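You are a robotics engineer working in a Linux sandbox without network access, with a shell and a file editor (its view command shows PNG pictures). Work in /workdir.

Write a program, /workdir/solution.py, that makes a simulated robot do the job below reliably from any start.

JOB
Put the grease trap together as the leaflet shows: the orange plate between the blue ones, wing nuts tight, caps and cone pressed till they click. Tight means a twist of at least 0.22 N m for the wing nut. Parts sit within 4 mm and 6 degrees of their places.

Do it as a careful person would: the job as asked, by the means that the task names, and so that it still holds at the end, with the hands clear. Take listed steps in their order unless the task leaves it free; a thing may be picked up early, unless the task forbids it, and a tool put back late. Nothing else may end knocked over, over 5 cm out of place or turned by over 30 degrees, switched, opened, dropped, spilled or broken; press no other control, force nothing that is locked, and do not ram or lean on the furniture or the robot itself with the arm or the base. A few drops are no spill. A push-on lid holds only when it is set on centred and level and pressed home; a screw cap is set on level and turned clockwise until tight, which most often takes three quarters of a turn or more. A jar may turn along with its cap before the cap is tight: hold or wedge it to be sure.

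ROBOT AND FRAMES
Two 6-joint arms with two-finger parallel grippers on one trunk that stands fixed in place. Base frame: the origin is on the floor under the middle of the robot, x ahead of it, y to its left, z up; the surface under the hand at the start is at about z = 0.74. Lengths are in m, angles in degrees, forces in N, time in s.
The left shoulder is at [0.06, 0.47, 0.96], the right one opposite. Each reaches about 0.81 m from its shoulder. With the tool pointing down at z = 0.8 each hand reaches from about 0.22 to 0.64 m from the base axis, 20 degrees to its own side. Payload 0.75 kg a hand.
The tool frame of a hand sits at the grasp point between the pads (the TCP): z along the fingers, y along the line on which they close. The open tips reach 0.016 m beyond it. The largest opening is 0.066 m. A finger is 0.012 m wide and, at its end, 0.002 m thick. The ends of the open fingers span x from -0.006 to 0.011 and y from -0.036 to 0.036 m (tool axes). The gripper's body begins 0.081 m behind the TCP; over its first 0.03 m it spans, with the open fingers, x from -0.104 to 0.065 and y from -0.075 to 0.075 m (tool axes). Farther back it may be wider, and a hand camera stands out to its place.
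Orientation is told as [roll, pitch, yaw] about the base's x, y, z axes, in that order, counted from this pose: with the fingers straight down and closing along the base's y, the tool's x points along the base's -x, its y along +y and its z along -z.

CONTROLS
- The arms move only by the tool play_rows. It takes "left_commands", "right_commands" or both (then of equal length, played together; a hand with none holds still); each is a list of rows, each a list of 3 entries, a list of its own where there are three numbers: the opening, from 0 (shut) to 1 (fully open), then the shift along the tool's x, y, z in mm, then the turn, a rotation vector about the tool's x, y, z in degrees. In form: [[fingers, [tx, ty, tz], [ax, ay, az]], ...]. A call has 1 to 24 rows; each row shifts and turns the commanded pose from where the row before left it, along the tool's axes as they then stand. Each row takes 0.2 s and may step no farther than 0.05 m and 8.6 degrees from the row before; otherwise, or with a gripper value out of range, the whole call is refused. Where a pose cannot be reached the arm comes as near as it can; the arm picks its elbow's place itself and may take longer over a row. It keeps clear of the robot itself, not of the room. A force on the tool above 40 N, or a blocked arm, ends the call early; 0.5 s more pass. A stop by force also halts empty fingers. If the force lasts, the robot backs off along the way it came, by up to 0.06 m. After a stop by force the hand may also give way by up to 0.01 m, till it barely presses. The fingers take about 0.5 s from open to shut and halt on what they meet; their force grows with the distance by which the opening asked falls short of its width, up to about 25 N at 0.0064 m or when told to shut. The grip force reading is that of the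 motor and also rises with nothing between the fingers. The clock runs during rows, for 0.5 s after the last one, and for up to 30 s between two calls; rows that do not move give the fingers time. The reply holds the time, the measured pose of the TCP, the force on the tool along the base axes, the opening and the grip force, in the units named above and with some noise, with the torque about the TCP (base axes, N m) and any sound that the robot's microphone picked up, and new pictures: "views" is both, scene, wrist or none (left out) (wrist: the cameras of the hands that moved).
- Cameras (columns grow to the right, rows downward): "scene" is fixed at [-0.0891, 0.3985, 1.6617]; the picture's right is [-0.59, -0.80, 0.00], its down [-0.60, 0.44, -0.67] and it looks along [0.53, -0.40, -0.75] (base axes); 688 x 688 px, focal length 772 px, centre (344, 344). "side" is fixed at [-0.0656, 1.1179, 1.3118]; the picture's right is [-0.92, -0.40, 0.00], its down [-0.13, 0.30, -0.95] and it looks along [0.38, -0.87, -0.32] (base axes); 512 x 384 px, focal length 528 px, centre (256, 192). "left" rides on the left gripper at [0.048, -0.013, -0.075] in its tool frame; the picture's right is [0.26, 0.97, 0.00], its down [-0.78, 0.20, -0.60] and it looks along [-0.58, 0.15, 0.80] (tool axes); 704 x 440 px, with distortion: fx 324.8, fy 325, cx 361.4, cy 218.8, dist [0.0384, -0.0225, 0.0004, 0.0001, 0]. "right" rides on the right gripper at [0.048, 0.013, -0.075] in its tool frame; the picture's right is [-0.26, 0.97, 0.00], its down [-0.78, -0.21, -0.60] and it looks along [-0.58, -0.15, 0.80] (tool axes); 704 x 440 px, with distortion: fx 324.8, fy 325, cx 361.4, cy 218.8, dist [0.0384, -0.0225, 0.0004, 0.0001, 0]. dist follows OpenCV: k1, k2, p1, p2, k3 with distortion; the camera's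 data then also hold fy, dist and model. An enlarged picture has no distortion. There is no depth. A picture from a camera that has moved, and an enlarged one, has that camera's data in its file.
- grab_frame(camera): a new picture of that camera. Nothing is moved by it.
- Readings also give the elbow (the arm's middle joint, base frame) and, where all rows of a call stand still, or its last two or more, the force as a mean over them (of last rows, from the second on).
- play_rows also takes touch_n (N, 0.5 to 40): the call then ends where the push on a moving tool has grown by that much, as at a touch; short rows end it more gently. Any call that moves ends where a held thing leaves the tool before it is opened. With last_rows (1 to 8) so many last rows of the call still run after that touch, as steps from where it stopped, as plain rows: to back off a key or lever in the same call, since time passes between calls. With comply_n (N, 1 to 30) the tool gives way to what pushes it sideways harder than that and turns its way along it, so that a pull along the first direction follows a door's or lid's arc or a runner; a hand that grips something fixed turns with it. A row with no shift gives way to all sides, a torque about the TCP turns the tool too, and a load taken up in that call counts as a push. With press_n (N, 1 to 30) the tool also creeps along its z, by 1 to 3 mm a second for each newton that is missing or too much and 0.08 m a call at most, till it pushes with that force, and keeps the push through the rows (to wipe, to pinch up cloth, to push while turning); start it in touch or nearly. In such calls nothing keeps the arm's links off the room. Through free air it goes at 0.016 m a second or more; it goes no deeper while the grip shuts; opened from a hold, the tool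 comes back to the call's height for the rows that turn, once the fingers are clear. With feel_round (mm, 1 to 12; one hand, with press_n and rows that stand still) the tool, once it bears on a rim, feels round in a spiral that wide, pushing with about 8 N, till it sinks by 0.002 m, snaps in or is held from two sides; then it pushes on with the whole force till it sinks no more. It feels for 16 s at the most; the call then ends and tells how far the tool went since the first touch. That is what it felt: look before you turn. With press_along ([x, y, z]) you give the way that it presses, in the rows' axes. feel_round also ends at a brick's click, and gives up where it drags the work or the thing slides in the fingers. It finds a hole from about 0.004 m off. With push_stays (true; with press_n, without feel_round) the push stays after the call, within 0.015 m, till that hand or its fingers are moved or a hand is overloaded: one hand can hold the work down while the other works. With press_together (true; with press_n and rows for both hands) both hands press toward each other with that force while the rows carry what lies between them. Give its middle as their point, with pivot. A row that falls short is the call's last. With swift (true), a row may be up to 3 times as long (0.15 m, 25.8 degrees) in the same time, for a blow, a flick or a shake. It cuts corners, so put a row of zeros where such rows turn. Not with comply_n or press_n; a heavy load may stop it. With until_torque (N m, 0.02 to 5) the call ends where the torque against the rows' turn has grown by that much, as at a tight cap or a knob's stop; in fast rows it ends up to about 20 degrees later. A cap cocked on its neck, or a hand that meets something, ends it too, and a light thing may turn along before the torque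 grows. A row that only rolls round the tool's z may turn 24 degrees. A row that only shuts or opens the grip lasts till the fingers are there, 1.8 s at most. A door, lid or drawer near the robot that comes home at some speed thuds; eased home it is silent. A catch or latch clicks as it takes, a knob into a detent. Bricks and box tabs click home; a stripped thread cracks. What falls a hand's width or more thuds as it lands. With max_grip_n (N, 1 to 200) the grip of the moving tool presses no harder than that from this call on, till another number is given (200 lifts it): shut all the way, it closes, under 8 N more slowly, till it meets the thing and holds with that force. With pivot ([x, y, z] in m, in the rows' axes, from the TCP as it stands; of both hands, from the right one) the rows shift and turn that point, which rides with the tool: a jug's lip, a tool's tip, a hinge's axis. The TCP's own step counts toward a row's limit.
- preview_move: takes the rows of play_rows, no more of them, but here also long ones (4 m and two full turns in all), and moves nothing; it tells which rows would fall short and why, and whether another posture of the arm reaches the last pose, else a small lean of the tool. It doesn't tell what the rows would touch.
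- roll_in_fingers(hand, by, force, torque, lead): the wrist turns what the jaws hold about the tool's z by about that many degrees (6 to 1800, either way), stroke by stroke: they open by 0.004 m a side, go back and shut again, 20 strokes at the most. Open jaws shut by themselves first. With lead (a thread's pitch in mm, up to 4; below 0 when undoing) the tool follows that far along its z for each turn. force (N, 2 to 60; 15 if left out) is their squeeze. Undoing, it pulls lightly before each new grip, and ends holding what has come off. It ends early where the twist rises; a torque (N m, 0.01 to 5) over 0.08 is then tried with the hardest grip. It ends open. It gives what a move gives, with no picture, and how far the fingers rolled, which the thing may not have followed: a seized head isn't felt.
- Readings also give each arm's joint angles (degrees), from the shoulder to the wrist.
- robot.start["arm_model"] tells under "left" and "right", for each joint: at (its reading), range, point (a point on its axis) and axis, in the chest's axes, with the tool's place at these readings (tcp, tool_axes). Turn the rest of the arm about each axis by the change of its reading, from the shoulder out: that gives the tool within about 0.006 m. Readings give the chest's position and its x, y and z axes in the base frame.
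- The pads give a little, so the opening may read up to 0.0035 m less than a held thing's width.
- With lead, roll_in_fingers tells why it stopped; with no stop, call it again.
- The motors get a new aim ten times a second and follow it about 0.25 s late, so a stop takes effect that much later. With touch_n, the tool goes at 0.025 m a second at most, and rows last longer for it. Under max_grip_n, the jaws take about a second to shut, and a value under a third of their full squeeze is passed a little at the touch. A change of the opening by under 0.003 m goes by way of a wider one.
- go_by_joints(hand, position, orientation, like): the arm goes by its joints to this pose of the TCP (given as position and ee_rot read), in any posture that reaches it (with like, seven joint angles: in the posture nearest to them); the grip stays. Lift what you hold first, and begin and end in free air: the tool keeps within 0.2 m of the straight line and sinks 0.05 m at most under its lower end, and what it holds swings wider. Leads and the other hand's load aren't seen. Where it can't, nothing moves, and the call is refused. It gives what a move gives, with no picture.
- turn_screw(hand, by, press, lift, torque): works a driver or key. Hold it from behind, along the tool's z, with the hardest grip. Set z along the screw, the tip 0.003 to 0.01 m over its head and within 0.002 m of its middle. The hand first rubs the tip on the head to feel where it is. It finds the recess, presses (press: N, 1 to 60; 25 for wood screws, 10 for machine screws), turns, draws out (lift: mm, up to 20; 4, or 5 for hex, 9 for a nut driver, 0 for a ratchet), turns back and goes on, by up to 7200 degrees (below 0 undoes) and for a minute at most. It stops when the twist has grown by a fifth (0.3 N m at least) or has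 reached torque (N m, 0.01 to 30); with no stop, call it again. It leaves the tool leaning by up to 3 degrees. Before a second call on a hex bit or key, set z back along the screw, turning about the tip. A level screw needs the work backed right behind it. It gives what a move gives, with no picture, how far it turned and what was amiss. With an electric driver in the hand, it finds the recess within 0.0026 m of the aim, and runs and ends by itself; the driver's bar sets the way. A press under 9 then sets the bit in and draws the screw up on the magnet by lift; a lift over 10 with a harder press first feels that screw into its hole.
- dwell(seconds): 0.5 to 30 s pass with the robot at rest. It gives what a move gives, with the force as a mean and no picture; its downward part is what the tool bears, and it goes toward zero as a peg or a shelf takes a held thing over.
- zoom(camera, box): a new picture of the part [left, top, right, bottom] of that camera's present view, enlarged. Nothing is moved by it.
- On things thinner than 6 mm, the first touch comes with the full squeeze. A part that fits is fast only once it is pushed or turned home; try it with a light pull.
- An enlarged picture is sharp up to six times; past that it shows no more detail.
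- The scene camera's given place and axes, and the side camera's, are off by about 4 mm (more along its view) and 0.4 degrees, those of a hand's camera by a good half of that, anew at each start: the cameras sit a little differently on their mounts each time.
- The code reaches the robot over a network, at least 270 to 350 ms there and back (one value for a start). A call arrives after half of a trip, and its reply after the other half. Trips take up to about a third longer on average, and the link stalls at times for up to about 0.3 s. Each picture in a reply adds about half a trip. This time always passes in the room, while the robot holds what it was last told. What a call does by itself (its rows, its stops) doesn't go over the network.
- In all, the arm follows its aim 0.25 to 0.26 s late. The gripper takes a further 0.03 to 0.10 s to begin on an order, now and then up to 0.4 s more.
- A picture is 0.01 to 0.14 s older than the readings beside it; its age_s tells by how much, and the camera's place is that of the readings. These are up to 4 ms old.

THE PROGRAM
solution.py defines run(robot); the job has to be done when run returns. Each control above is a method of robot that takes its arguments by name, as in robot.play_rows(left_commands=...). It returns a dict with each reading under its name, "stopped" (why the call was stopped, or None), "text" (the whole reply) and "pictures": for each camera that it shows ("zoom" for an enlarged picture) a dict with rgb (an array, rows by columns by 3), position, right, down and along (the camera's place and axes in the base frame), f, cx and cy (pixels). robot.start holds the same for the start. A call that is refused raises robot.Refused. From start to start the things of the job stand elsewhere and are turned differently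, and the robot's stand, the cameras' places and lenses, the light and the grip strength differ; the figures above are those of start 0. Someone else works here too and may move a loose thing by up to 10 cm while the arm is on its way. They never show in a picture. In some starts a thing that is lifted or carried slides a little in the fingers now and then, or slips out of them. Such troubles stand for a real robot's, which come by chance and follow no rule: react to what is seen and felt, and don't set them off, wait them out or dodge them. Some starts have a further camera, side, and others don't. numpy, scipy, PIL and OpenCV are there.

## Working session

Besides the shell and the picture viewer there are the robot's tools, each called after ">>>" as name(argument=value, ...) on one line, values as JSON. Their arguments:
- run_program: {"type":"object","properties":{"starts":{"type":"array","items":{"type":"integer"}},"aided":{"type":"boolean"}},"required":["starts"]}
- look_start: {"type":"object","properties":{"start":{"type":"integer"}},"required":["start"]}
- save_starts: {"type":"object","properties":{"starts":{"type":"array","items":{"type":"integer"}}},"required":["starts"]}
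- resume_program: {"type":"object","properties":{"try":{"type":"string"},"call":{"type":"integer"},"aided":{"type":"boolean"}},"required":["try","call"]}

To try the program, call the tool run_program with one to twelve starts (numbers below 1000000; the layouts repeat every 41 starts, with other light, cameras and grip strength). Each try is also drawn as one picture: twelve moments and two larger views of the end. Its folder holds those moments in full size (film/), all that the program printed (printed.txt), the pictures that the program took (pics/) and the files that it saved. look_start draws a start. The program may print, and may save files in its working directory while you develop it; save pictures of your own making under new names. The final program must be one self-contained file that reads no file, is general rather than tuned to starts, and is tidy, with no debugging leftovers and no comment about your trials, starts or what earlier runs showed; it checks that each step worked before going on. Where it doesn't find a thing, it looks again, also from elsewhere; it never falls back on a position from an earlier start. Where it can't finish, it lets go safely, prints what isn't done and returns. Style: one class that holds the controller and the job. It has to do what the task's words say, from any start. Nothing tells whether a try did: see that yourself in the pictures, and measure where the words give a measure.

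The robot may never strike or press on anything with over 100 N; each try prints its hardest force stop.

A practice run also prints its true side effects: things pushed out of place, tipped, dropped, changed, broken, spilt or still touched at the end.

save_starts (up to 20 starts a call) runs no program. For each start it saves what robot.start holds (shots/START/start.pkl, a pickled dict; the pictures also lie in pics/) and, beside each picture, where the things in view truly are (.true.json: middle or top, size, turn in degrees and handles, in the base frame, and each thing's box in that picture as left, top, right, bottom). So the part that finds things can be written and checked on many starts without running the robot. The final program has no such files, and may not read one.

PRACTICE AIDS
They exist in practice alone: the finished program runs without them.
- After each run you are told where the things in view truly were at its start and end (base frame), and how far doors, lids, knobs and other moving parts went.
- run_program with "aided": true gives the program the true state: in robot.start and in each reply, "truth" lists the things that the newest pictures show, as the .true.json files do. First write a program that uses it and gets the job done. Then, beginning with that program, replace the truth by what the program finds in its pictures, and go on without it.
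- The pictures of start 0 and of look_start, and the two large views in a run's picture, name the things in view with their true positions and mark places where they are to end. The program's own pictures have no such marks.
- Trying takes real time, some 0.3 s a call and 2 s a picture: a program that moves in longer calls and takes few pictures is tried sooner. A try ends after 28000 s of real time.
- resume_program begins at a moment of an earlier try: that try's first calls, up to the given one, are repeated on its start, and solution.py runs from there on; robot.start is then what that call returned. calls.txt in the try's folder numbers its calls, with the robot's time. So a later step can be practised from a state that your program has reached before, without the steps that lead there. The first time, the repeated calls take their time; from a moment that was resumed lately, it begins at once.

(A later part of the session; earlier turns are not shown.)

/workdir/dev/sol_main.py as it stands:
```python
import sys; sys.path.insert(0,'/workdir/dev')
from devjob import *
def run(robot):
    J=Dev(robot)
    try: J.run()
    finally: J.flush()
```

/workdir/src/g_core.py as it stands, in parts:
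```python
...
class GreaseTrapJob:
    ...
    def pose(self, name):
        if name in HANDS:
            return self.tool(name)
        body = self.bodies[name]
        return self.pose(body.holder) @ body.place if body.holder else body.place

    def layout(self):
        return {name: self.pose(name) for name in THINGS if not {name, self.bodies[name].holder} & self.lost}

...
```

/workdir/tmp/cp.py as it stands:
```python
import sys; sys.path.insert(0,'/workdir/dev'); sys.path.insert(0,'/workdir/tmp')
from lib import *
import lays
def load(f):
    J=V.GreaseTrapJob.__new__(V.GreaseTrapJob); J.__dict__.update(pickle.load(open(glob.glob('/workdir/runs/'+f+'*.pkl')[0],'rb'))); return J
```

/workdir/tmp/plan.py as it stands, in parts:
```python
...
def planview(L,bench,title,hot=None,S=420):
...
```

```bash
cd /workdir; cat dev/fake.py; cat tmp/plan.py; cat tmp/fk_s1.txt | cut -c1-260
```

```text
"""Kinematic stand-in for the robot: tests the planning and the job logic offline."""
import sys; sys.path.insert(0,'/workdir/dev'); sys.path.insert(0,'/workdir/tmp')
from lib import *
import lays,os
class Rob:
    class Refused(Exception): pass
class Fake(V.GreaseTrapJob):
    def __init__(s,st,seed=0,nudge=0.,slip=0.):
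        r=Rob(); r.start=pickle.load(open(f'/workdir/shots/{st}/start.pkl','rb'))
        s.rng=np.random.default_rng(seed*1000+st); s.t=0; s.calls=0; s.log=[]; s.W=lays.layout(st); s.on={n:None for n in s.W}
        for n in V.RACKED: s.put(n,s.W[n],'rack')
        xt,yt=s.W['tank'][:2,3]; s.B=np.array([[xt-.29,yt-.70],[xt+.12,yt+.70]]); s.nudge,s.slip=nudge,slip; s.warned=set(); s.tag=f'{st}_{seed}'; s.turns={}
        super().__init__(r)
        for a in s.arms.values(): a.mount_known=True
    def put(s,n,T,on=None): s.W[n]=V.inv(s.true(on))@T if on else T; s.on[n]=on
    def true(s,n):
        if n in V.HANDS: return s.tool(n)
        return s.true(s.on[n])@s.W[n] if s.on[n] else s.W[n]
    def truths(s): return {n:s.true(n) for n in s.W}
    def say(s,*a): s.log.append(' '.join(map(str,a)))
    def warn(s,w):
        if w not in s.warned: s.warned.add(w); s.say('<<'+w+'>>')
    def call(s,c,**a): s.t+=1; s.calls+=1; return {}
    def anchor(s,h): pass
    def go(s,h,T): s.note_pose(h,T); s.arms[h].aim=T
    def drive(s,paths,rest=1,free=True,push=None):
        if push is not None: return s.note_sound('snap')
        n=max(map(len,paths.values())); s.t+=(n+rest)*.2+1.0*(n//24+1); s.calls+=n//24+1
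        for k in range(n):
            for h,p in paths.items():
                T=p[min(k,len(p)-1)]; U=V.drawn_in(h,T)
                if V.distance(T,U)>.003: s.warn(f'reach {h} {s.doing} {V.distance(T,U)*1000:.0f}')
                s.go(h,U); a=s.arms[h]; held=[m for m in s.W if s.on[m]==h]
                if not held and not s.pinch: a.opening=a.grip*V.WIDEST
                if free and k%2==0 and not s.pinch:
                    L=V.without(s.truths(),*held,s.doing.split(':')[-1])
                    if V.clearance(L,h,U,a.opening)<-.002: s.warn(f'touch {h} {s.doing} '+str([m for m in L if V.clearance({m:L[m]},h,U,a.opening)<-.002][:3])+f' op{a.opening*1000:.0f}')
                    if n>6:
                        c=lambda h:np.vstack([V.surface(q,V.ConvexHull(q).simplices,.03) for q in s.robot_pieces(h)])
                        if V.distance(s.tool('left'),s.tool('right'))<.45 and k%4==0 and V.cKDTree(c('left')).query(c('right'))[0].min()<.015: s.warn(f'arms {s.doing}')
                if free and held and n>6 and s.rng.random()<s.slip/n:
                    s.drop(held[0]); a.opening=0; raise V.Setback('the held thing left the tool')
        if s.pinch: s.put('tank',V.level_pose([s.tool(h)[:3,3] for h in V.HANDS],[s.pinch[h] for h in V.HANDS]))
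    pinch=None; doing=''
    def scatter(s,n,at,lo,hi,rest=np.eye(4)):
        for k in range(400):
            a=s.rng.uniform(0,6.3); T=V.frame([*(at[:2,3]+s.rng.uniform(lo,hi+k*.0005)*np.array([np.cos(a),np.sin(a)])),V.BENCH],V.rz(V.heading(at)+s.rng.uniform(-20,20)))@rest
            p=V.apply(T,V.shape_of(n).cloud)
            if (p[:,:2]>s.B[0]+.01).all() and (p[:,:2]<s.B[1]+[.1,0]).all() and V.gap_to({m:U for m,U in s.truths().items() if m!=n and s.on[m]!=n},p,.01)>0 and not (np.abs(V.apply(V.inv(s.true('tank')),T[:3,3])[:2])<[.14,.08]).all()*(n!='tank'): return s.put(n,T)
    def drop(s,n):
        R=[np.eye(4)]+V.tumbled(n); k=1 if n in V.RACKED else 0 if n=='lid' else s.rng.integers(2) if n=='basket' else s.rng.integers(len(R)); s.say(f'*drop {n} {k}*'); s.scatter(n,s.true(n),0,.03,V.frame(axes=V.rz(s.rng.uniform(0,360)))@R[k])
    def set_opening(s,o,*hands):
        s.t+=1.6; s.calls+=1
        if o==0 and len(hands)==2: s.pinch={h:(V.inv(s.true('tank'))@s.tool(h))[:3,3] for h in hands}
        elif o: s.pinch=None
        for h in hands:
            a=s.arms[h]; a.grip=min(o/V.WIDEST,1); a.opening=min(o,V.WIDEST)
            if o==0 and s.pinch: a.opening=.0027
            if o==0 and not s.pinch and V.distance(s.true(s.p.name)@s.p.grip,s.tool(h))<.006: s.put(s.p.name,s.true(s.p.name),h); a.opening=s.p.family.width
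            for m in s.W:
                if o and s.on[m]==h:
                    s.put(m,V.lifted(s.true(m),-s.p.drop*(s.p.place is not None)),V.SEATS[m].host if s.p.place is not None else None)
                    if s.p.place is not None and m not in V.NUTS: s.W[m]=V.SEATS[m].places[0]
    def picture(s,camera,points=None): s.t+=.5; s.calls+=1; s.pics+=1
    pics=0
    def edge_count(s,view,name): return 250
    def measure(s,view,camera,name,*doubts):
        T=s.true(name); ok=V.distance(T,s.pose(name))<.015
        b=s.bodies[name]
        if ok:
            T=T@V.twist(s.rng.standard_normal(6)*[.0003,.0003,.0001,.001,.001,.003],np.zeros(3))
            b.place=V.inv(s.pose(b.holder))@T if b.holder else T
        return V.Record(good=ok,count=200,match=.8 if ok else .05)
    def find_lost(s):
        for c in s.viewpoints(): break
        for n in sorted(s.lost,key=V.THINGS.index):
            h=s.on[n] if s.on[n] in s.W else None
            s.add(n,s.W[n] if h else s.true(n),V.FIND_ERROR,h)
        sought,s.lost=s.lost,set(); s.t+=5
        for n in sought:
            if n in s.fallen: s.examine(n)
    def survey(s): s.find_lost(); s.bench=s.B.copy(); s.t+=25; s.tight()
    def tight(s):
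        s.bench+=[[.01,.03],[-.045,-.03]]
        if os.environ.get('TIGHT'): y=np.concatenate([V.apply(T,V.shape_of(n).points)[:,1] for n,T in s.truths().items()]); s.bench[:,1]=y.min()-.01,y.max()+.01
    def take(s,p):
        s.p=p; s.doing='take:'+p.name
        if s.rng.random()<s.nudge and not s.on[p.name]: s.scatter(p.name,s.true(p.name),.05,.1); s.say(f'*nudge {p.name}*')
        s.say(f"{'' if p.place is not None else '>'}{p.name}:{p.hand[0]}{round(180-V.lean_of(p.goal@p.grip))}"); super().take(p)
    def deliver(s,p): s.doing='put:'+p.name; super().deliver(p)
    def haul(s,p):
        s.doing='haul:tank'
        if s.rng.random()<s.nudge: s.scatter('tank',s.true('tank'),.05,.1); s.say('*nudge tank*')
        s.say(f'HAUL{p.way[-1][:2,3].round(3)}@{s.t:.0f}'); super().haul(p)
    def lower(s,h,goal,depth,step=.003):
        to=-depth if depth==.011 else 0; n=int((s.tool(h)[2,3]-goal[2,3]-to)/step)+2
        s.go(h,V.lifted(goal,to)); s.t+=1.25*n; s.calls+=n; return to
    def press(s,h,f): s.go(h,s.over_seat(s.plan,.008*(s.plan.name in V.NUTS))); s.t+=14
    def stroke(s,n,h):
        s.doing='turn:'+n; s.arms[h].grip=V.NUT_OPENING/V.WIDEST; s.settle(h,s.nut_grip(n,h)); s.t+=9; s.calls+=3; s.turns[n]=s.turns.get(n,0)+1
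        s.put(n,V.lifted(s.true(n),-.0005)@V.frame(axes=V.rz(-170)),'tank'); s.measure(None,h,n); s.go(h,V.lifted(s.tool(h),.032)); return s.turns[n]>=12
    def advance(s):
        try: super().advance()
        except V.Setback as e:
            s.say(f'[{e}]')
            if 'left the tool' not in str(e) and 'not where' not in str(e):
                s.bad+=1
                if s.bad==1: pickle.dump({k:v for k,v in s.__dict__.items() if k not in('robot','lenses')},open(f'/workdir/tmp/fk/{s.tag}.pkl','wb'))
                if s.bad>2: raise RuntimeError('stop')
            raise
    bad=0
    def travel(s,h,goal): s.last=(h,s.tool(h),goal); super().travel(h,goal)
def one(a):
    import io,contextlib,traceback
    t0=time.time(); J=Fake(*a)
    with contextlib.redirect_stdout(io.StringIO()):
        try: J.run()
        except RuntimeError: pass
        except Exception: J.say(traceback.format_exc())
    ok=len(J.seated)==11
    print(f"{a[0]}/{a[1]} {'ok' if ok else 'FAIL'} t{J.t:.0f} c{J.calls} p{J.pics} cpu{time.time()-t0:.0f}",' '.join(J.log)[:900] if not ok or '-v' in sys.argv else ' '.join(l for l in J.log if l[0] in '<>[*H'),flush=True)
    return ok,J.t
if __name__=='__main__':
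    from multiprocessing import Pool
    seed,nudge,slip=int(sys.argv[1]),float(sys.argv[2]),float(sys.argv[3]); sts=[int(x) for x in sys.argv[4:] if x!='-v'] or range(41)
    r=np.array(Pool(int(os.environ.get("P",2))).map(one,[(st,seed,nudge,slip) for st in sts],1)); print('ok',r[:,0].sum(),'of',len(r),'mean time',r[r[:,0]>0,1].mean())
from cp import *
import re
def loadfk(tag):
    J=V.GreaseTrapJob.__new__(V.GreaseTrapJob); J.__dict__.update(pickle.load(open(f'/workdir/tmp/fk/{tag}.pkl','rb'))); return J
def planview(L,bench,title,hot=None,S=420):
    im=np.full((int(.75*S),int(1.5*S),3),255,np.uint8); px=lambda p:np.c_[(.7-p[:,1])*S,(.85-p[:,0])*S].astype(np.int32)
    cv2.rectangle(im,*map(tuple,px(bench)),(200,200,200),1)
    for h in V.HANDS:
        c=tuple(px(V.SHOULDER[h][None])[0])
        for r in (.4,.58): cv2.circle(im,c,int(r*S),(220,220,255),1)
    for n,T in L.items():
        sh=V.shape_of(n); p=V.apply(T,sh.points); col=tuple(int(x) for x in V.PAINTS[sh.paints[0]][::-1]*.8)
        for f in sh.faces: cv2.polylines(im,[px(p[f])],True,col,1)
        if n==hot: q=px(V.apply(T,np.array([[0,0,0],[0,0,.12]]))); cv2.arrowedLine(im,tuple(q[0]),tuple(q[1]),(0,0,255),1); cv2.circle(im,tuple(q[0]),3,(0,0,255),-1)
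    cv2.putText(im,title,(5,15),0,.5,(0,0,0)); return im
if __name__=='__main__':
    ims=[]
    for tag in sys.argv[1:]:
        J=loadfk(tag); msg=J.log[-1]; hot=next((n for n in V.SEATS if 'the '+n in msg),None)
        ims.append(planview(J.layout(),J.bench,tag+' '+msg+(f' lean {V.lean_of(J.pose(hot)):.0f}' if hot else ''),hot))
    while len(ims)%3: ims.append(ims[0]*0)
    cv2.imwrite('/workdir/tmp/m.png',np.vstack([np.hstack(ims[i:i+3]) for i in range(0,len(ims),3)]))
0/1 ok t1323 c614 p112 cpu17 >basket:l0 >pipe:r28 >cap:r10 >nut in:l0 >nut out:r20 >cone:r0 HAUL[0.38 0.02]@319
1/1 ok t1447 c646 p116 cpu17 >basket:l0 >pipe:r10 >cap:r10 >nut in:l20 >cone:r0 HAUL[0.38 0.02]@278 *drop baffle out 1* [the held thing left the tool] *drop baffle out 1* [the held thing left the tool] *drop cone 0* [the held thing left the tool]
2/1 ok t1327 c617 p112 cpu16 >basket:l10 >pipe:l49 >cap:r20 >nut in:l20 >nut out:r20 >cone:r0 HAUL[0.39 0.02]@312
3/1 ok t1404 c633 p115 cpu17 >pipe:r35 >cap:r20 >nut in:l20 >nut out:r10 >cone:r0 HAUL[0.38 0.02]@267 *drop weir 1* [the held thing left the tool] >weir:l2
4/1 ok t1440 c663 p119 cpu17 >basket:l0 >pipe:r35 >cap:r10 >nut in:l0 >nut out:r20 >cone:r0 >vent:r0 HAUL[0.38 0.02]@359 *drop lid 0* [the held thing left the tool]
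5/1 FAIL t534 c233 p40 cpu10 >basket:l0 >pipe:r10 >cap:r20 >nut in:l0 >cone:r0 >nut out:r0 HAUL[0.38 0.02]@308 basket:l0 baffle in:l10 *drop baffle in 1* [the held thing left the tool] [the baffle in can't be taken up] [the baffle in can't be taken up] [the ba
6/1 FAIL t1150 c522 p94 cpu16 >basket:l0 >cap:r20 >nut in:l20 >cone:r0 >nut out:r10 HAUL[0.43 0.02]@267 basket:l0 *drop basket 1* [the held thing left the tool] basket:l42 baffle in:l20 baffle out:l35 weir:l28 pipe:r0 cap:r0 *drop cap 0* [the held thing left t
7/1 FAIL t528 c216 p36 cpu10 >basket:l0 >cap:r10 >nut in:l20 >cone:r0 >nut out:r0 HAUL[0.38 0.02]@272 basket:l0 baffle in:l35 *drop baffle in 1* [the held thing left the tool] [the baffle in can't be taken up] [the baffle in can't be taken up] [the baffle in c
8/1 ok t1502 c680 p122 cpu24 >basket:l28 >pipe:r49 >cap:r28 *drop cap 1* [the held thing left the tool] >nut in:l45 >nut out:r10 >cone:r0 >cap:r0 *drop cap 2* [the held thing left the tool] >cap:r48 >cap:r49 HAUL[ 0.43 -0.01]@499
9/1 ok t1422 c653 p119 cpu24 >basket:l0 >cap:r28 >nut in:l10 >nut out:r0 >cone:r0 HAUL[0.39 0.02]@278 *drop pipe 2* [the held thing left the tool] >pipe:r50 >pipe:r49
10/1 ok t1654 c738 p133 cpu27 >cap:r20 >nut in:l0 >nut out:r45 >cone:r0 *drop cone 1* [the held thing left the tool] >vent:r0 >cone:r3 HAUL[0.39 0.02]@327 *drop pipe 1* [the held thing left the tool] >pipe:r48 >pipe:r49 <<touch right take:pipe ['weir', 'basket
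11/1 FAIL t576 c251 p42 cpu17 >basket:l0 >cap:r10 >nut in:l10 >cone:r10 >nut out:r0 HAUL[0.38 0.02]@281 basket:l0 baffle in:l28 baffle out:l28 *drop baffle out 1* [the held thing left the tool] [the baffle out can't be taken up] [the baffle out can't be taken 
12/1 ok t1425 c646 p116 cpu16 >basket:l0 >pipe:r0 >cap:r10 >nut in:l35 >cone:r0 HAUL[0.39 0.02]@291 *drop pipe 1* [the held thing left the tool] >pipe:r49
13/1 FAIL t459 c202 p36 cpu12 >basket:l0 >pipe:r0 >cap:r0 >nut in:r0 >nut in:l0 HAUL[0.36 0.02]@246 basket:l0 baffle in:l20 *drop baffle in 1* [the held thing left the tool] [the baffle in can't be taken up] [the baffle in can't be taken up] [the baffle in can
14/1 ok t1520 c689 p124 cpu18 >basket:l0 >pipe:r10 >cap:r20 >nut in:l28 >cone:r0 >vent:r10 >nut out:r0 *drop nut out 0* [the held thing left the tool] HAUL[0.38 0.02]@380 *drop weir 1* [the held thing left the tool] *drop weir 1* [the held thing left the tool]
15/1 ok t1401 c637 p114 cpu15 >basket:l0 >cap:r28 >nut in:l10 >nut out:r20 >cone:r0 HAUL[0.38 0.02]@287 *drop weir 1* [the held thing left the tool] >weir:l2
16/1 FAIL t502 c209 p37 cpu9 >basket:l0 >pipe:r10 >cap:r10 >nut in:l42 >cone:r10 HAUL[0.39 0.02]@279 basket:l0 baffle in:l20 *drop baffle in 1* [the held thing left the tool] [the baffle in can't be taken up] [the baffle in can't be taken up] [the baffle in ca
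17/1 FAIL t655 c244 p41 cpu14 >basket:l0 >pipe:r20 >cap:r28 >nut in:l20 >nut out:r0 >cone:r0 *drop cone 1* [the held thing left the tool] >cone:r42 HAUL[0.39 0.02]@380 basket:l0 *drop basket 1* [the held thing left the tool] basket:l42 *drop basket 1* [the hel
18/1 FAIL t565 c244 p41 cpu16 >basket:l0 >cap:r28 >nut in:l20 >cone:r0 HAUL[0.38 0.02]@244 basket:l0 baffle in:l10 baffle out:l28 *drop baffle out 1* [the held thing left the tool] baffle out:l42 *drop baffle out 1* [the held thing left the tool] [the baffle o
19/1 ok t1290 c611 p112 cpu16 >basket:l10 >cap:r0 >nut in:r10 >nut in:l20 >nut out:r20 >cone:r0 HAUL[0.43 0.02]@293
20/1 ok t1595 c711 p128 cpu19 >basket:l0 >pipe:r49 >cap:r20 *drop cap 0* [the held thing left the tool] >cap:r0 >nut in:l10 >nut out:r45 >cone:r0 >vent:r0 HAUL[0.39 0.02]@439 *drop baffle in 1* [the held thing left the tool] >baffle in:l2 *drop cone 1* [the he
21/1 ok t1355 c630 p115 cpu77 >basket:l0 >cap:r20 >nut in:l10 >nut out:r0 >cone:r0 HAUL[0.39 0.02]@260 *drop cone 1* [the held thing left the tool] >cone:l53
22/1 FAIL t1044 c470 p84 cpu24 >cap:r10 >nut in:l0 >nut out:r0 >cone:r0 HAUL[0.38 0.02]@229 basket:l0 baffle in:l10 baffle out:l28 weir:l20 pipe:r10 cap:r0 *drop cap 1* [the held thing left the tool] >cap:r15 >cap:r49 *drop cap 2* [the held thing left the tool
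23/1 FAIL t704 c327 p55 cpu13 >pipe:r35 >cap:r10 >nut in:l0 *drop nut in 0* [the held thing left the tool] >nut in:l10 >nut out:r0 >cone:r0 >vent:r10 HAUL[0.38 0.02]@358 basket:l0 baffle in:l10 baffle out:l28 weir:l20 *drop weir 1* [the held thing left the too
24/1 ok t1281 c597 p108 cpu22 >basket:l10 >pipe:l0 >cap:r10 >nut in:l42 >cone:r0 HAUL[0.39 0.02]@270
25/1 FAIL t530 c195 p32 cpu114 >pipe:r49 >cap:r20 *drop cap 2* [the held thing left the tool] >cap:r50 >nut in:l10 *drop nut in 1* [the held thing left the tool] >nut out:r0 >cone:r0 >vent:r0 >cap:r49 [there is no room for the nut in] [there is no room for the
26/1 ok t1419 c643 p115 cpu18 >basket:l0 >pipe:r20 >cap:r10 >nut in:l28 >nut out:r28 >cone:r0 HAUL[0.39 0.01]@341 *drop lid 0* [the held thing left the tool]
27/1 ok t1423 c657 p118 cpu22 >basket:l0 >cap:r20 *drop cap 0* [the held thing left the tool] >cap:r10 >nut in:l10 >nut out:r0 >cone:r0 HAUL[0.38 0.02]@316 *drop weir 1* [the held thing left the tool] >weir:l2 *drop weir 1* [the held thing left the tool] >weir
28/1 FAIL t344 c136 p24 cpu15 >basket:l0 >pipe:r10 *drop pipe 0* [the held thing left the tool] >cap:r20 >nut in:l28 >nut out:r0 *drop nut out 2* [the held thing left the tool] >cone:r0 [there is no room for the nut out] [there is no room for the nut out] [the
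29/1 FAIL t863 c398 p71 cpu21 >basket:l0 >cap:r20 >nut in:l10 >nut out:r0 >cone:r0 HAUL[0.39 0.02]@257 basket:l0 baffle in:l20 baffle out:l28 *drop baffle out 1* [the held thing left the tool] baffle out:l42 *drop baffle out 1* [the held thing left the tool] >
30/1 FAIL t340 c126 p21 cpu116 >basket:l0 >cap:r0 >nut in:l0 *drop nut in 1* [the held thing left the tool] >cone:r0 >nut out:r0 [there is no room for the nut in] [there is no room for the nut in] [there is no room for the nut in]
31/1 ok t1341 c608 p108 cpu21 >basket:l0 >cap:r10 >nut in:l10 >nut out:r0 >cone:r0 HAUL[0.38 0.02]@301
32/1 ok t1351 c634 p115 cpu15 >basket:l0 >pipe:r10 >cap:r10 *drop cap 0* [the held thing left the tool] >cap:r0 >nut in:l10 >nut out:r10 >cone:r0 HAUL[0.39 0.02]@347
33/1 FAIL t632 c285 p49 cpu12 >basket:l0 >pipe:r10 >cap:r20 >nut in:l10 *drop nut in 0* [the held thing left the tool] >nut in:l0 >nut out:r28 >cone:r0 HAUL[0.39 0.02]@359 basket:l0 baffle in:l35 baffle out:l35 *drop baffle out 1* [the held thing left the tool
34/1 FAIL t470 c192 p35 cpu12 >basket:l0 >pipe:r10 >cap:r20 >nut in:l35 >cone:r0 HAUL[0.39 0.02]@292 basket:l0 *drop basket 0* [the held thing left the tool] basket:l10 [there is no clear way for the left hand] [there is no clear way for the left hand] basket:
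35/1 FAIL t289 c115 p21 cpu65 >basket:l0 >cap:r0 >nut in:l28 *drop nut in 1* [the held thing left the tool] >lid:r0 >nut out:r0 [there is no room for the nut in] [there is no room for the nut in] [there is no room for the nut in]
36/1 ok t1278 c590 p104 cpu20 >cap:r35 >nut in:l0 >nut out:r0 >cone:r10 HAUL[0.39 0.02]@238
37/1 FAIL t1469 c642 p116 cpu27 >basket:l0 >pipe:r42 >cap:r20 >nut in:l20 *drop nut in 0* [the held thing left the tool] >nut in:l20 >nut out:r0 >cone:r0 HAUL[0.39 0.02]@358 basket:l0 baffle in:l28 baffle out:l35 *drop baffle out 1* [the held thing left the to
38/1 FAIL t590 c242 p42 cpu10 >basket:l0 >pipe:r28 >cap:r20 >nut in:l20 >nut out:r0 *drop nut out 2* [the held thing left the tool] >cone:r0 HAUL[0.39 0.02]@332 basket:l0 *drop basket 0* [the held thing left the tool] basket:l0 baffle in:l35 *drop baffle in 1*
39/1 FAIL t1073 c495 p88 cpu14 >cap:r0 >nut in:l0 >nut out:r0 >cone:r0 >vent:r0 HAUL[0.38 0.02]@270 basket:l0 baffle in:l10 baffle out:l28 weir:l20 pipe:r10 cap:r0 lid:r10 nut in:l0 nut out:r0 *drop nut out 2* [the held thing left the tool] [the nut out can't 
40/1 FAIL t585 c285 p48 cpu11 >cap:r20 >nut in:l0 >nut out:r0 >cone:r0 >vent:r0 HAUL[0.39 0.02]@250 basket:l0 baffle in:l28 baffle out:l35 weir:l42 *drop weir 1* [the held thing left the tool] [the weir can't be taken up] [the weir can't be taken up] [the weir
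ok 20.0 of 41 mean time 1409.8475000000003
```

```bash
cd /workdir; cp dev/sol_main.py solution.py; cd tmp; python - <<'E'
import re
s=open('plan.py').read()
s=s.replace("planview(J.layout(),J.bench","planview(J.layout()|({hot:J.pose(hot)} if hot else {}),J.bench")
open('plan.py','w').write(s)
E
python plan.py 5_1 7_1 11_1 13_1 16_1 18_1 23_1 33_1 38_1 40_1 17_1 34_1; cat ../src/d_parts.py
```

```text
# ---------------------------------------------------------------- the parts (mm, origin under the middle)

SLOTS = {"baffle in": -45, "weir": 5, "baffle out": 55}
RIM, FLOOR, LEDGE, STUD, SOCKET, INLET, LID = 118.2, 9, 43.5, 152, 98, -92.9, 4.8
BEAD = (0, 36, 72, 108, 144, 180)


def tank_mesh():
    spout = [(15 * math.cos(a), 30.7 + 15 * math.sin(a)) for a in np.radians(np.arange(0, 360, 18))]
    solids = [tub([(133.6, 74.3, 3.5, 0), (134.2, 74.9, 4, 0.6), *rounded(134.2, 74.9, 4, RIM - 1.1, 1.3, BEAD),
                   (131.6, 72.3, 1.4, FLOOR)], STEEL),
              lathe([(21, FLOOR), (21, 30.3), (16.5, 30.3), (16.5, FLOOR + 0.3)], WHITE, SOCKET),
              slab((-114.8, 114.8), (-75, -74), (56.3, 92.4), PAPER), prism(spout, 0, 134, 163, WHITE)]
    for k in (-1, 1):
        solids += [slab((134 * k, 167.8 * k), (-29.8, 29.8), (115.5, RIM), STEEL),
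                   lathe([(3.6, RIM), (3.6, 136), (2.6, 137)], STEEL, STUD * k, 12),
                   slab((-131.6, -53.5), (58.2 * k, 72.3 * k), (40, LEDGE), STEEL)]
        solids += [prism([(FLOOR, x + 2.4 * m), (107.4, x + 2.4 * m), (114.2, x + 6 * m), (114.2, x + 8.5 * m),
                          (FLOOR, x + 8.5 * m)], 1, 65.1 * k, 72.3 * k, STEEL) for x in SLOTS.values() for m in (-1, 1)]
    return mesh(*solids)


def lid_mesh():
    return mesh(slab((-168, 168), (-76.8, 76.8), (0, LID), GREEN),
                tub([(35, 8, 2.5, LID), *rounded(35, 8, 2.5, 30, 2.5, (0, 30, 60, 90))], GREEN),
                lathe([(13.2, LID), (13.2, 16.2), (8.5, 16.2), (8.5, LID + 0.1)], GREEN, SOCKET),
                lathe([(21, LID), (21, 20.8), (18, 20.8), (16.5, 19.3), (16.5, LID + 0.1)], GREEN, INLET))


def basket_mesh():
    return mesh(tub([*rounded(35.9, 69, 5.5, 2.5, 2.5, (-90, -60, -30, 0)), *rounded(35.9, 69, 5.5, 57, 1.9, BEAD),
                     (32.1, 65.2, 1.7, 5)], YELLOW), block(33.6, 6.2, (49.3, 67.6), 2, YELLOW))


def plate_mesh(paint, *panes):
    return mesh(block(6, 21, (85, 105.6), 2, paint), *[slab((-1.5, 1.5), y, z, paint) for y, z in panes])


def nut_mesh():
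    wing = [(1, 8.8), (12.7, 20.8), (21.8, 20.5), (23.6, 15.1), (14.4, 7.4)]
    return mesh(lathe([(9.5, 0), (9.5, 14.9), (4.2, 14.9), (4.2, 1)], BLACK, sides=24),
                *[prism([(z, x * k) for z, x in wing], 1, -2.7, 2.7, BLACK) for k in (-1, 1)])


def open_fingers_mesh():
    rings = BLADE.reshape(2, 4, 3)[:, [0, 2, 3, 1]] * 1000 + [0, WIDEST * 500, 0]
    return mesh(loft(rings, BLACK), loft(rings[:, ::-1] * [1, -1, 1], BLACK))


OPEN_FINGERS = open_fingers_mesh()
SHAPES = {
    "tank": tank_mesh(), "lid": lid_mesh(), "basket": basket_mesh(), "nut": nut_mesh(),
    "baffle": plate_mesh(BLUE, ((-70.7, 70.7), (25, 105)), ((-70.7, -56.6), (0, 25)), ((56.6, 70.7), (0, 25))),
    "weir": plate_mesh(ORANGE, ((-70.7, 70.7), (0, 70)), ((-70.7, -56.6), (70, 105)), ((56.6, 70.7), (70, 105)),
                       ((-20, 20), (70, 86))),
    "pipe": mesh(lathe([(14.6, 0), (15.5, 1.4), (15.5, 68.2), (19.6, 68.2), (19.6, 73), (15.5, 73), (15.5, 85.2),
                        (12.5, 85.2), (12.5, 1)], WHITE)),
    "cap": mesh(lathe([(16.2, 12.2), (16.2, 0), (20.4, 0), (20.4, 14.6), (20.13, 15.6), (19.4, 16.33),
                       (18.4, 16.6)], RED)),
    "vent": mesh(lathe([(14, 11.5), (14, 0), (17.7, 0), (17.7, 16.2), (16.6, 17.7)], BLACK)),
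    "cone": mesh(lathe([(14.9, 0), (15.9, 1.5), (15.9, 22), (26, 38), (26, 56), (22.4, 56), (22.4, 39), (12, 22),
                        (12, 1)], GREY)),
    "rack": mesh(slab((-80, 80), (-75, 75), (0, 7.5), WOOD),
                 *[prism([(7.5, x + 2 * m), (47, x + 2 * m), (54.7, x + 5.7 * m), (54.7, x + 8.1 * m),
                          (7.5, x + 8.1 * m)], 1, 52 * k, 74 * k, WOOD)
                   for x in (-55, 0, 55) for m in (-1, 1) for k in (-1, 1)]),
}
RACK_SLOTS = [frame([x, 0, 0.008]) for x in (0.055, 0, -0.055)]


def joined(*bodies):
    return mesh(*[(apply(pose, shape.points), shape.faces, shape.paints) for shape, pose in bodies])
```

View /workdir/tmp/m.png

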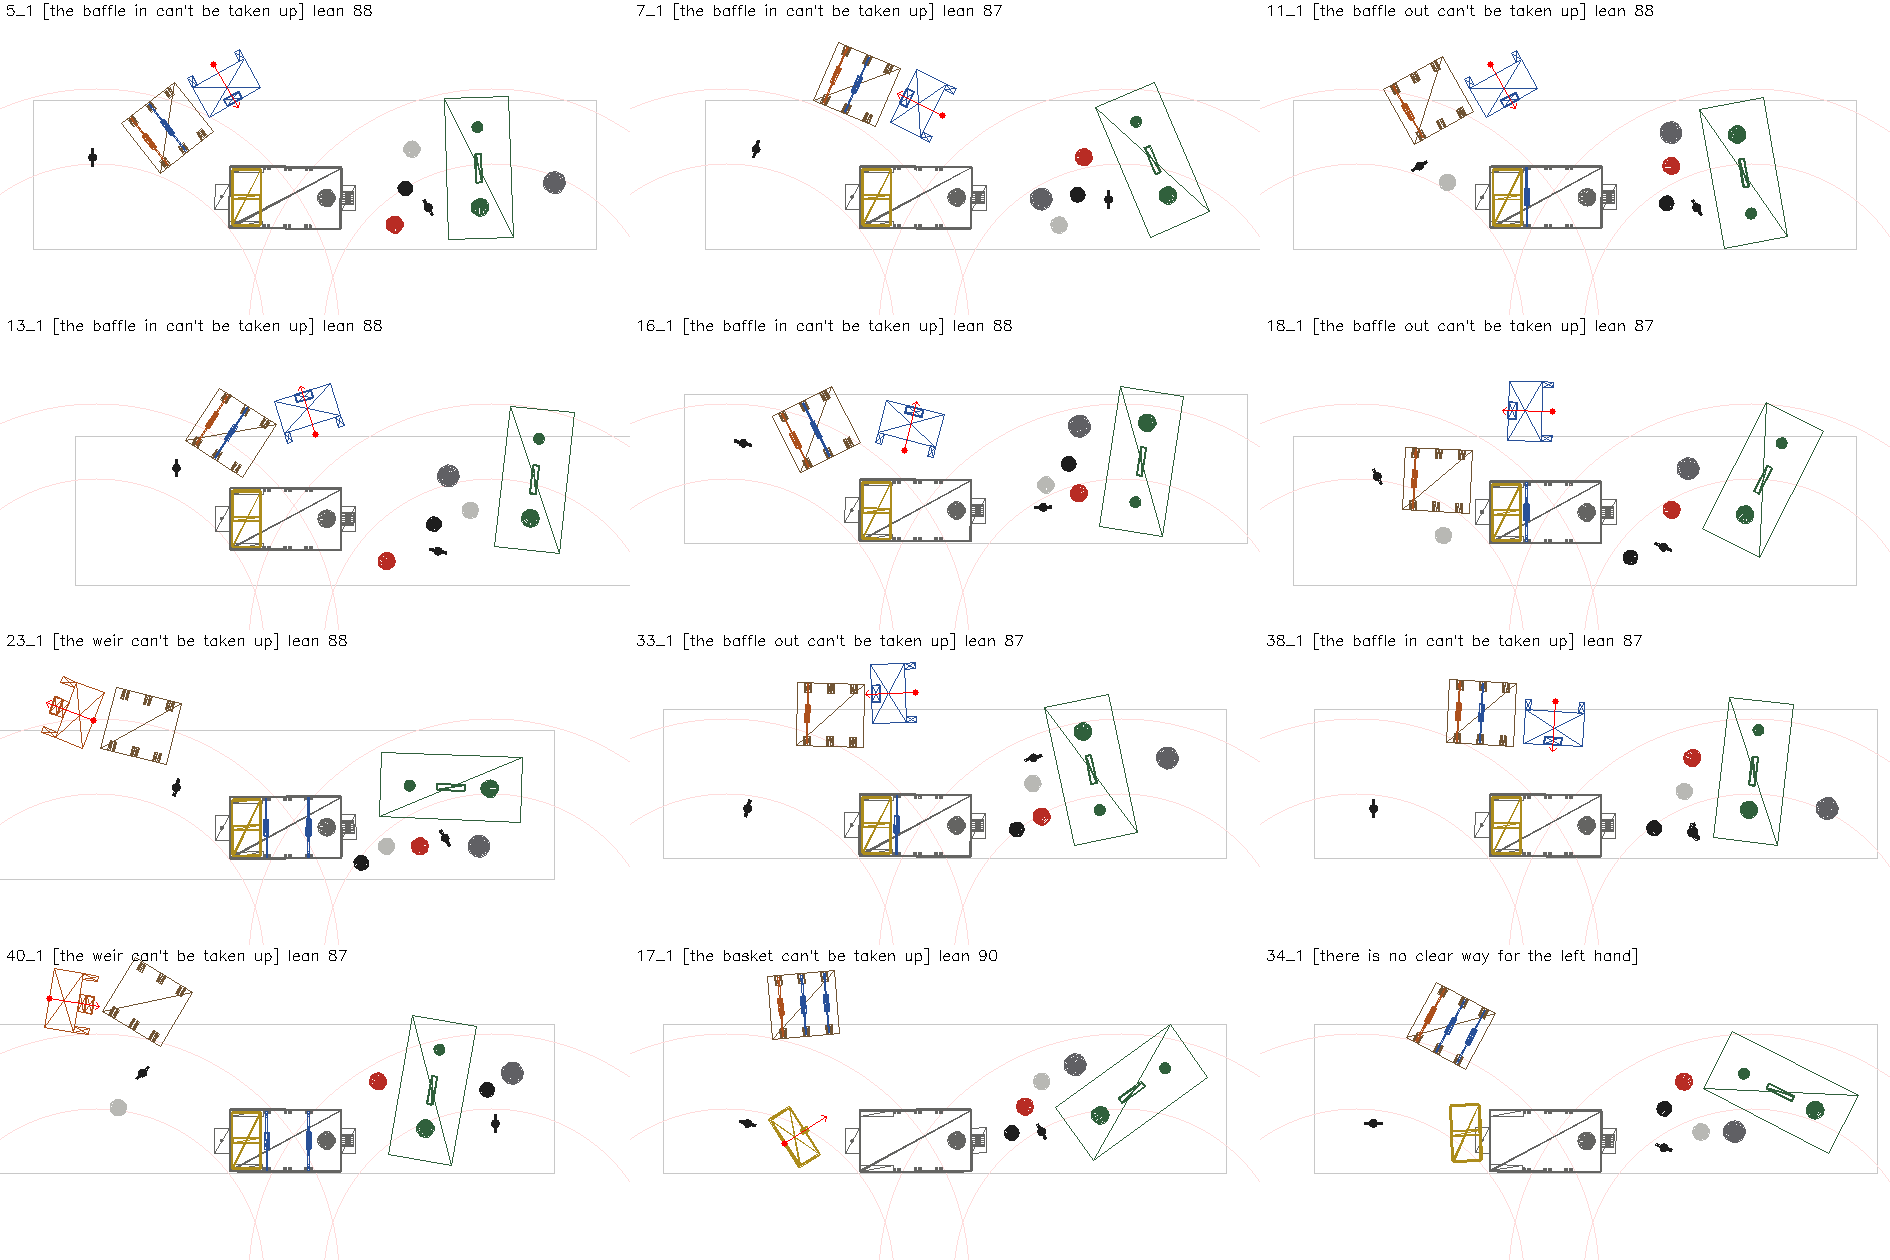

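```bash
cd /workdir/tmp; python plan.py 6_1 39_1 25_1 28_1 30_1 35_1 29_1 22_1 37_1; cat ../src/k_fit.py; grep -n "TUMBLES" -A14 ../src/e_where.py | head -50
```

```text
    # ------------------------------------------------------------ fitting parts

    def over_seat(self, plan, height=0.0):
        """The hand's pose that has its part so high over the seat."""
        return lifted(self.pose(SEATS[plan.name].host) @ plan.place @ inv(self.bodies[plan.name].place), height)

    def height_of(self, plan):
        """How high the part is over its seat."""
        return self.offset_of(plan.name)[2, 3]

    def study(self, plan):
        """Measures the held part and its seat from both sides; either may turn out to have moved."""
        name, host = plan.name, SEATS[plan.name].host
        mouth = lifted(self.pose(host) @ plan.place, kind_of(name).gate)
        points = np.vstack([self.corners_of(name), box_round(shape_of(name), mouth, 0.04)])
        names = list(dict.fromkeys(("tank", host, name)))
        looks = [self.look("scene", *names, marks=(), points=points), self.look(plan.hand, *names, marks=())]
        if not any(fits[own].good for fits in looks for own in names[:-1]):
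            if any(fits[own].count > 60 and fits[own].match < 0.3 for fits in looks for own in names[:-1]):
                self.lost.add("tank")
                raise Setback("the tank is not where it was")
        if not any(fits[name].good for fits in looks):
            raise Setback(f"the {name} has slid in the fingers")

    def close_in(self, plan):
        """Comes down to just over the seat's mouth in short steps, so that friction acts as it will further down."""
        hand, gate = plan.hand, kind_of(plan.name).gate
        self.settle(hand, self.over_seat(plan, gate + 0.01), 0.002, self.bodies[plan.name].place[:3, 3])
        self.study(plan)
        for height in (0.008, 0.0055, 0.003):
            self.drive({hand: [self.over_seat(plan, gate + height)]})
        self.settle(hand, self.over_seat(plan, gate + 0.003), 0.0008, self.bodies[plan.name].place[:3, 3])

    def slide_home(self, plan):
        """Lets a loose part down into its seat; tells whether it got there."""
        hand, part = plan.hand, kind_of(plan.name)
        if self.lower(hand, self.over_seat(plan, part.gate), 0.011) > -0.004:
            return False
        if part.gate > 0.03:
            self.lower(hand, self.over_seat(plan, plan.drop + 0.004), 0, 0.01)
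        if not plan.drop:
            self.lower(hand, self.over_seat(plan), 0.009)
        if self.height_of(plan) > part.home + 1.2 * plan.drop:
            self.look(hand, plan.name, "tank", marks=())
        return self.height_of(plan) < part.home + 1.2 * plan.drop

    def press_home(self, plan):
        """Feels a close-fitting part into its seat, harder each time; tells whether it got there."""
        part = kind_of(plan.name)
        for force in part.press:
            self.press(plan.hand, force)
            if plan.name in self.clicked:
                return True
            self.anchor(plan.hand)
            self.look(plan.hand, plan.name, SEATS[plan.name].host, marks=())
            if not part.home < self.height_of(plan) < part.gate - 0.002:
                break
        return self.height_of(plan) <= part.home

    def click_home(self, plan):
        """Lets a push-on part down on its collar and pushes, harder step by step; tells whether it got down."""
        name, hand = plan.name, plan.hand
        height = self.lower(hand, self.over_seat(plan), 0.002)
        if name not in self.clicked and height > kind_of(name).home and not self.press_home(plan):
            return False
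        goal = lifted(self.tool(hand), -0.002)
        for force in PUSHES:
            if name not in self.clicked:
                self.drive({hand: [goal]}, rest=2, free=False, push=[0, 0, -force])
        return True

    def insert(self, plan):
        """Brings the held part over its seat and puts it in."""
        name, hand, part = plan.name, plan.hand, kind_of(plan.name)
        self.travel(hand, self.over_seat(plan, part.entry))
        if not self.look(hand, SEATS[name].host, name)[SEATS[name].host].good:
            self.study(plan)
        put_home = self.click_home if part.clicks else self.press_home if part.press else self.slide_home
        for _ in range(3):
            self.close_in(plan)
            if put_home(plan):
                return
            self.study(plan)
            self.glide(hand, lifted(self.tool(hand), part.gate + 0.008 - self.height_of(plan)), 0.008, free=False)
        raise Setback(f"the {name} doesn't go into its place")

    def offset_of(self, name):
        """A part's pose as seen from its seat."""
        return inv(self.pose(SEATS[name].host) @ SEATS[name].places[0]) @ self.pose(name)

    def sits(self, name):
        offset = self.offset_of(name)
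        return (np.linalg.norm(offset[:2, 3]) < 0.004 and offset[2, 3] < kind_of(name).home + 0.0005
                and lean_of(offset) < 5.5)

    def put_in_seat(self, name):
        """Enters a part as riding in its seat; a nut keeps its height and heading."""
        place, offset = SEATS[name].places[0], self.offset_of(name)
        if name in NUTS:
            place = place @ frame([0, 0, offset[2, 3]], rz(heading(offset)))
        self.add(name, place, SEAT_ERROR, SEATS[name].host)

    def note_seated(self, name):
        if self.bodies[name].holder != SEATS[name].host:
            self.put_in_seat(name)
        (self.threaded if name in NUTS else self.seated).add(name)

    def inspect(self, name, hand):
        """Sees whether a part has stayed in its seat, with a second camera if the first doesn't show that."""
        fits, place = [], self.bodies[name].place
        for camera, points in ((hand, None), ("scene", self.corners_of(name, 0.05))):
            self.add(name, place, SEAT_ERROR, SEATS[name].host)
            fits.append(self.look(camera, name, points=points)[name])
            if fits[-1].good and self.sits(name):
                return
        if any(found.good or found.count > 60 for found in fits):
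            self.mislay(name)
            raise Setback(f"the {name} doesn't sit in its place")

    def leave_seated(self, plan):
        """Lets go of a part in its seat and makes sure that it stays there."""
        name = plan.name
        if name in NUTS:
            self.start_thread(plan)
        self.let_go(plan)
        self.put_in_seat(name)
        self.doubt("tank", JOLT / 2)
        if name not in self.clicked:
            self.inspect(name, plan.hand)
            if kind_of(name).clicks:
                raise Setback(f"the {name} hasn't clicked in")
        self.note_seated(name)

    # ------------------------------------------------------------ wing nuts

    def start_thread(self, plan):
        """Gives the held nut its first turn, with a light push."""
        hand, axis, start = plan.hand, self.pose(plan.name)[:3, 3], self.tool(plan.hand)
        angles = np.radians(np.arange(7.5, max(100 - self.arms[hand].q[5], 30), 7.5))
        self.drive({hand: [lifted(twist(np.r_[0, 0, 0, 0, 0, -angle], axis) @ start, -0.002) for angle in angles]},
                   free=False)

    def nut_grip(self, name, hand):
        """The hand's pose round a nut's hub, just over the lid and with the wrist wound back."""
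        nut, lid = self.pose(name), self.pose("tank") @ SEATS[name].places[0]
        poses = [frame([*nut[:2, 3], lid[2, 3]], rz(heading(nut) + turn)) @ NUT_GRIP for turn in (0, 180)]
        return min(poses, key=lambda tool: abs(joints_for(hand, tool)[5] + 75))

    def twist_of(self, hand):
        """The torque (N m) with which a hand turns clockwise."""
        arm = self.arms[hand]
        return -arm.load[3:] @ arm.read[:3, 2]

    def draw_tight(self, hand):
        """Turns on in small steps, the hub slipping till the wings bear on the fingers; tells whether it got tight."""
        arm = self.arms[hand]
        for _ in range(12):
            stopped = self.play({hand: rolled(arm.aim, 6, 7)}, 3)
            if self.twist_of(hand) > TIGHT:
                return True
            if stopped:
                raise Setback(f"the turn was stopped: {stopped}")
        return False

    def stroke(self, name, hand):
        """Grips a nut, turns it half round and winds the hand back above its wings; tells whether it is tight."""
        arm, body = self.arms[hand], self.bodies[name]
        arm.grip = NUT_OPENING / WIDEST
        self.settle(hand, self.nut_grip(name, hand), 0.0015)
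        before, low = arm.q[5], lifted(arm.aim, -0.0015)
        snug = self.play({hand: [0, low, *rolled(low, 90 - before, 18)]}, 2, until_torque=0.15)
        snug = snug or self.twist_of(hand) > SNUG
        self.anchor(hand)
        if not 0.014 < arm.opening < 0.023:
            raise Setback(f"the fingers missed the hub of the {name}")
        tight = snug and self.draw_tight(hand)
        turned = arm.q[5] - before - 25 * tight
        sunk = min(NUT_PITCH * turned / 360, self.slack_under(name))
        body.place = lifted(body.place @ frame(axes=rz(-turned)), -sunk)
        self.doubt(name, HUB_SLIP if snug else STROKE_ERROR)
        self.doubt("tank", JOLT / 4)
        if tight:
            self.drive({hand: [self.tool(hand) @ frame(axes=rz(-6))]}, free=False)
            self.set_opening(NUT_OPENING, hand)
            self.withdraw(hand, self.top_of(name))
            return True
        rise = [self.aim_for(hand, lifted(self.tool(hand), NUT_HOVER * share)) for share in (0.3, 0.65, 1, 1.05)]
        back = joints_for(hand, self.nut_grip(name, hand))[5] - joints_for(hand, self.tool(hand))[5]
        hover = self.aim_for(hand, lifted(self.nut_grip(name, hand), NUT_HOVER))
        self.play({hand: [NUT_OPENING, *rise, *rolled(rise[-1], back, 23), hover]}, 2)
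        self.anchor(hand)
        if snug:
            self.check(hand, name)
        return False

    def slack_under(self, name):
        """How far a nut has yet to go down to the lid."""
        return max(self.bodies[name].place[2, 3] - SEATS[name].places[0][2, 3], 0)

    def tighten(self, name):
        """Screws a nut down till it takes the torque."""
        hand = hand_at(SEATS[name].end, self.pose("tank"))
        self.clear_for(hand)
        self.arms[hand].grip = 1.0
        self.travel(hand, lifted(self.nut_grip(name, hand), NUT_HOVER))
        self.check(hand, name)
        for count in range(1, 25):
            tight = self.stroke(name, hand)
            if tight or count % 2:
                self.check(hand, name)
            if tight or (count >= 9 and self.slack_under(name) > 0.0065):
                break
        if self.slack_under(name) > 0.0065:
            self.threaded.remove(name)
            raise Setback(f"the {name} hasn't caught its thread")
        if not tight or self.slack_under(name) > 0.003:
            raise Setback(f"the {name} isn't tight on the lid")
        self.seated.add(name)
11:PLATE_TUMBLES = ((87.5, 0), (65, 0), (40, 0), (18, 0))
12:TUMBLES = {"baffle": PLATE_TUMBLES, "weir": PLATE_TUMBLES, "basket": ((90, 0), (35, 0), (0, 25)),
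13-           "lid": ((0, 0), (18, 0), (0, 22), (0, 48)), "pipe": ((86.5, 0), (180, 0)), "cone": ((77, 0), (180, 0)),
14-           "cap": ((90, 0), (180, 0)), "vent": ((90, 0), (180, 0)), "nut": ((0, 90), (0, 139), (0, 180))}
15-LOOKOUTS = {hand: [frame([x, y * SIDE[hand], 0.99], attitude(azimuth * SIDE[hand], -10))
16-                   for x, y, azimuth in ((0.33, 0.12, -25), (0.33, 0.42, 0), (0.48, 0.25, -60))] for hand in HANDS}
17-
18-
19-def sort_of(name):
20-    return name.split()[0]
21-
22-
23-def shape_of(name):
24-    return SHAPES[sort_of(name)]
25-
26-
--
29:    rests = [frame(axes=rx(roll) @ ry(pitch)) for pitch, roll in TUMBLES[sort_of(name)]]
30-    clouds = [apply(rest, shape_of(name).points) for rest in rests]
31-    return [shifted(rest, -np.r_[(points.min(0) + points.max(0))[:2] / 2, points[:, 2].min()])
32-            for rest, points in zip(rests, clouds)]
33-
34-
35-def box_round(shape, pose, margin=0.01):
36-    return apply(pose, corners(*np.c_[shape.low - margin, shape.high + margin] * 1000))
37-
38-
39-def lookout_for(hand, point):
40-    """A pose from which a hand's camera sees a point from close by."""
41-    azimuth = math.degrees(math.atan2(*(point - SHOULDER[hand])[1::-1]))
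42-    at = np.r_[point[:2], max(point[2] + 0.11, 0.9)] - rz(azimuth) @ [0.06, 0, 0]
43-    return drawn_in(hand, frame(at, attitude(azimuth)), 0.58)
```

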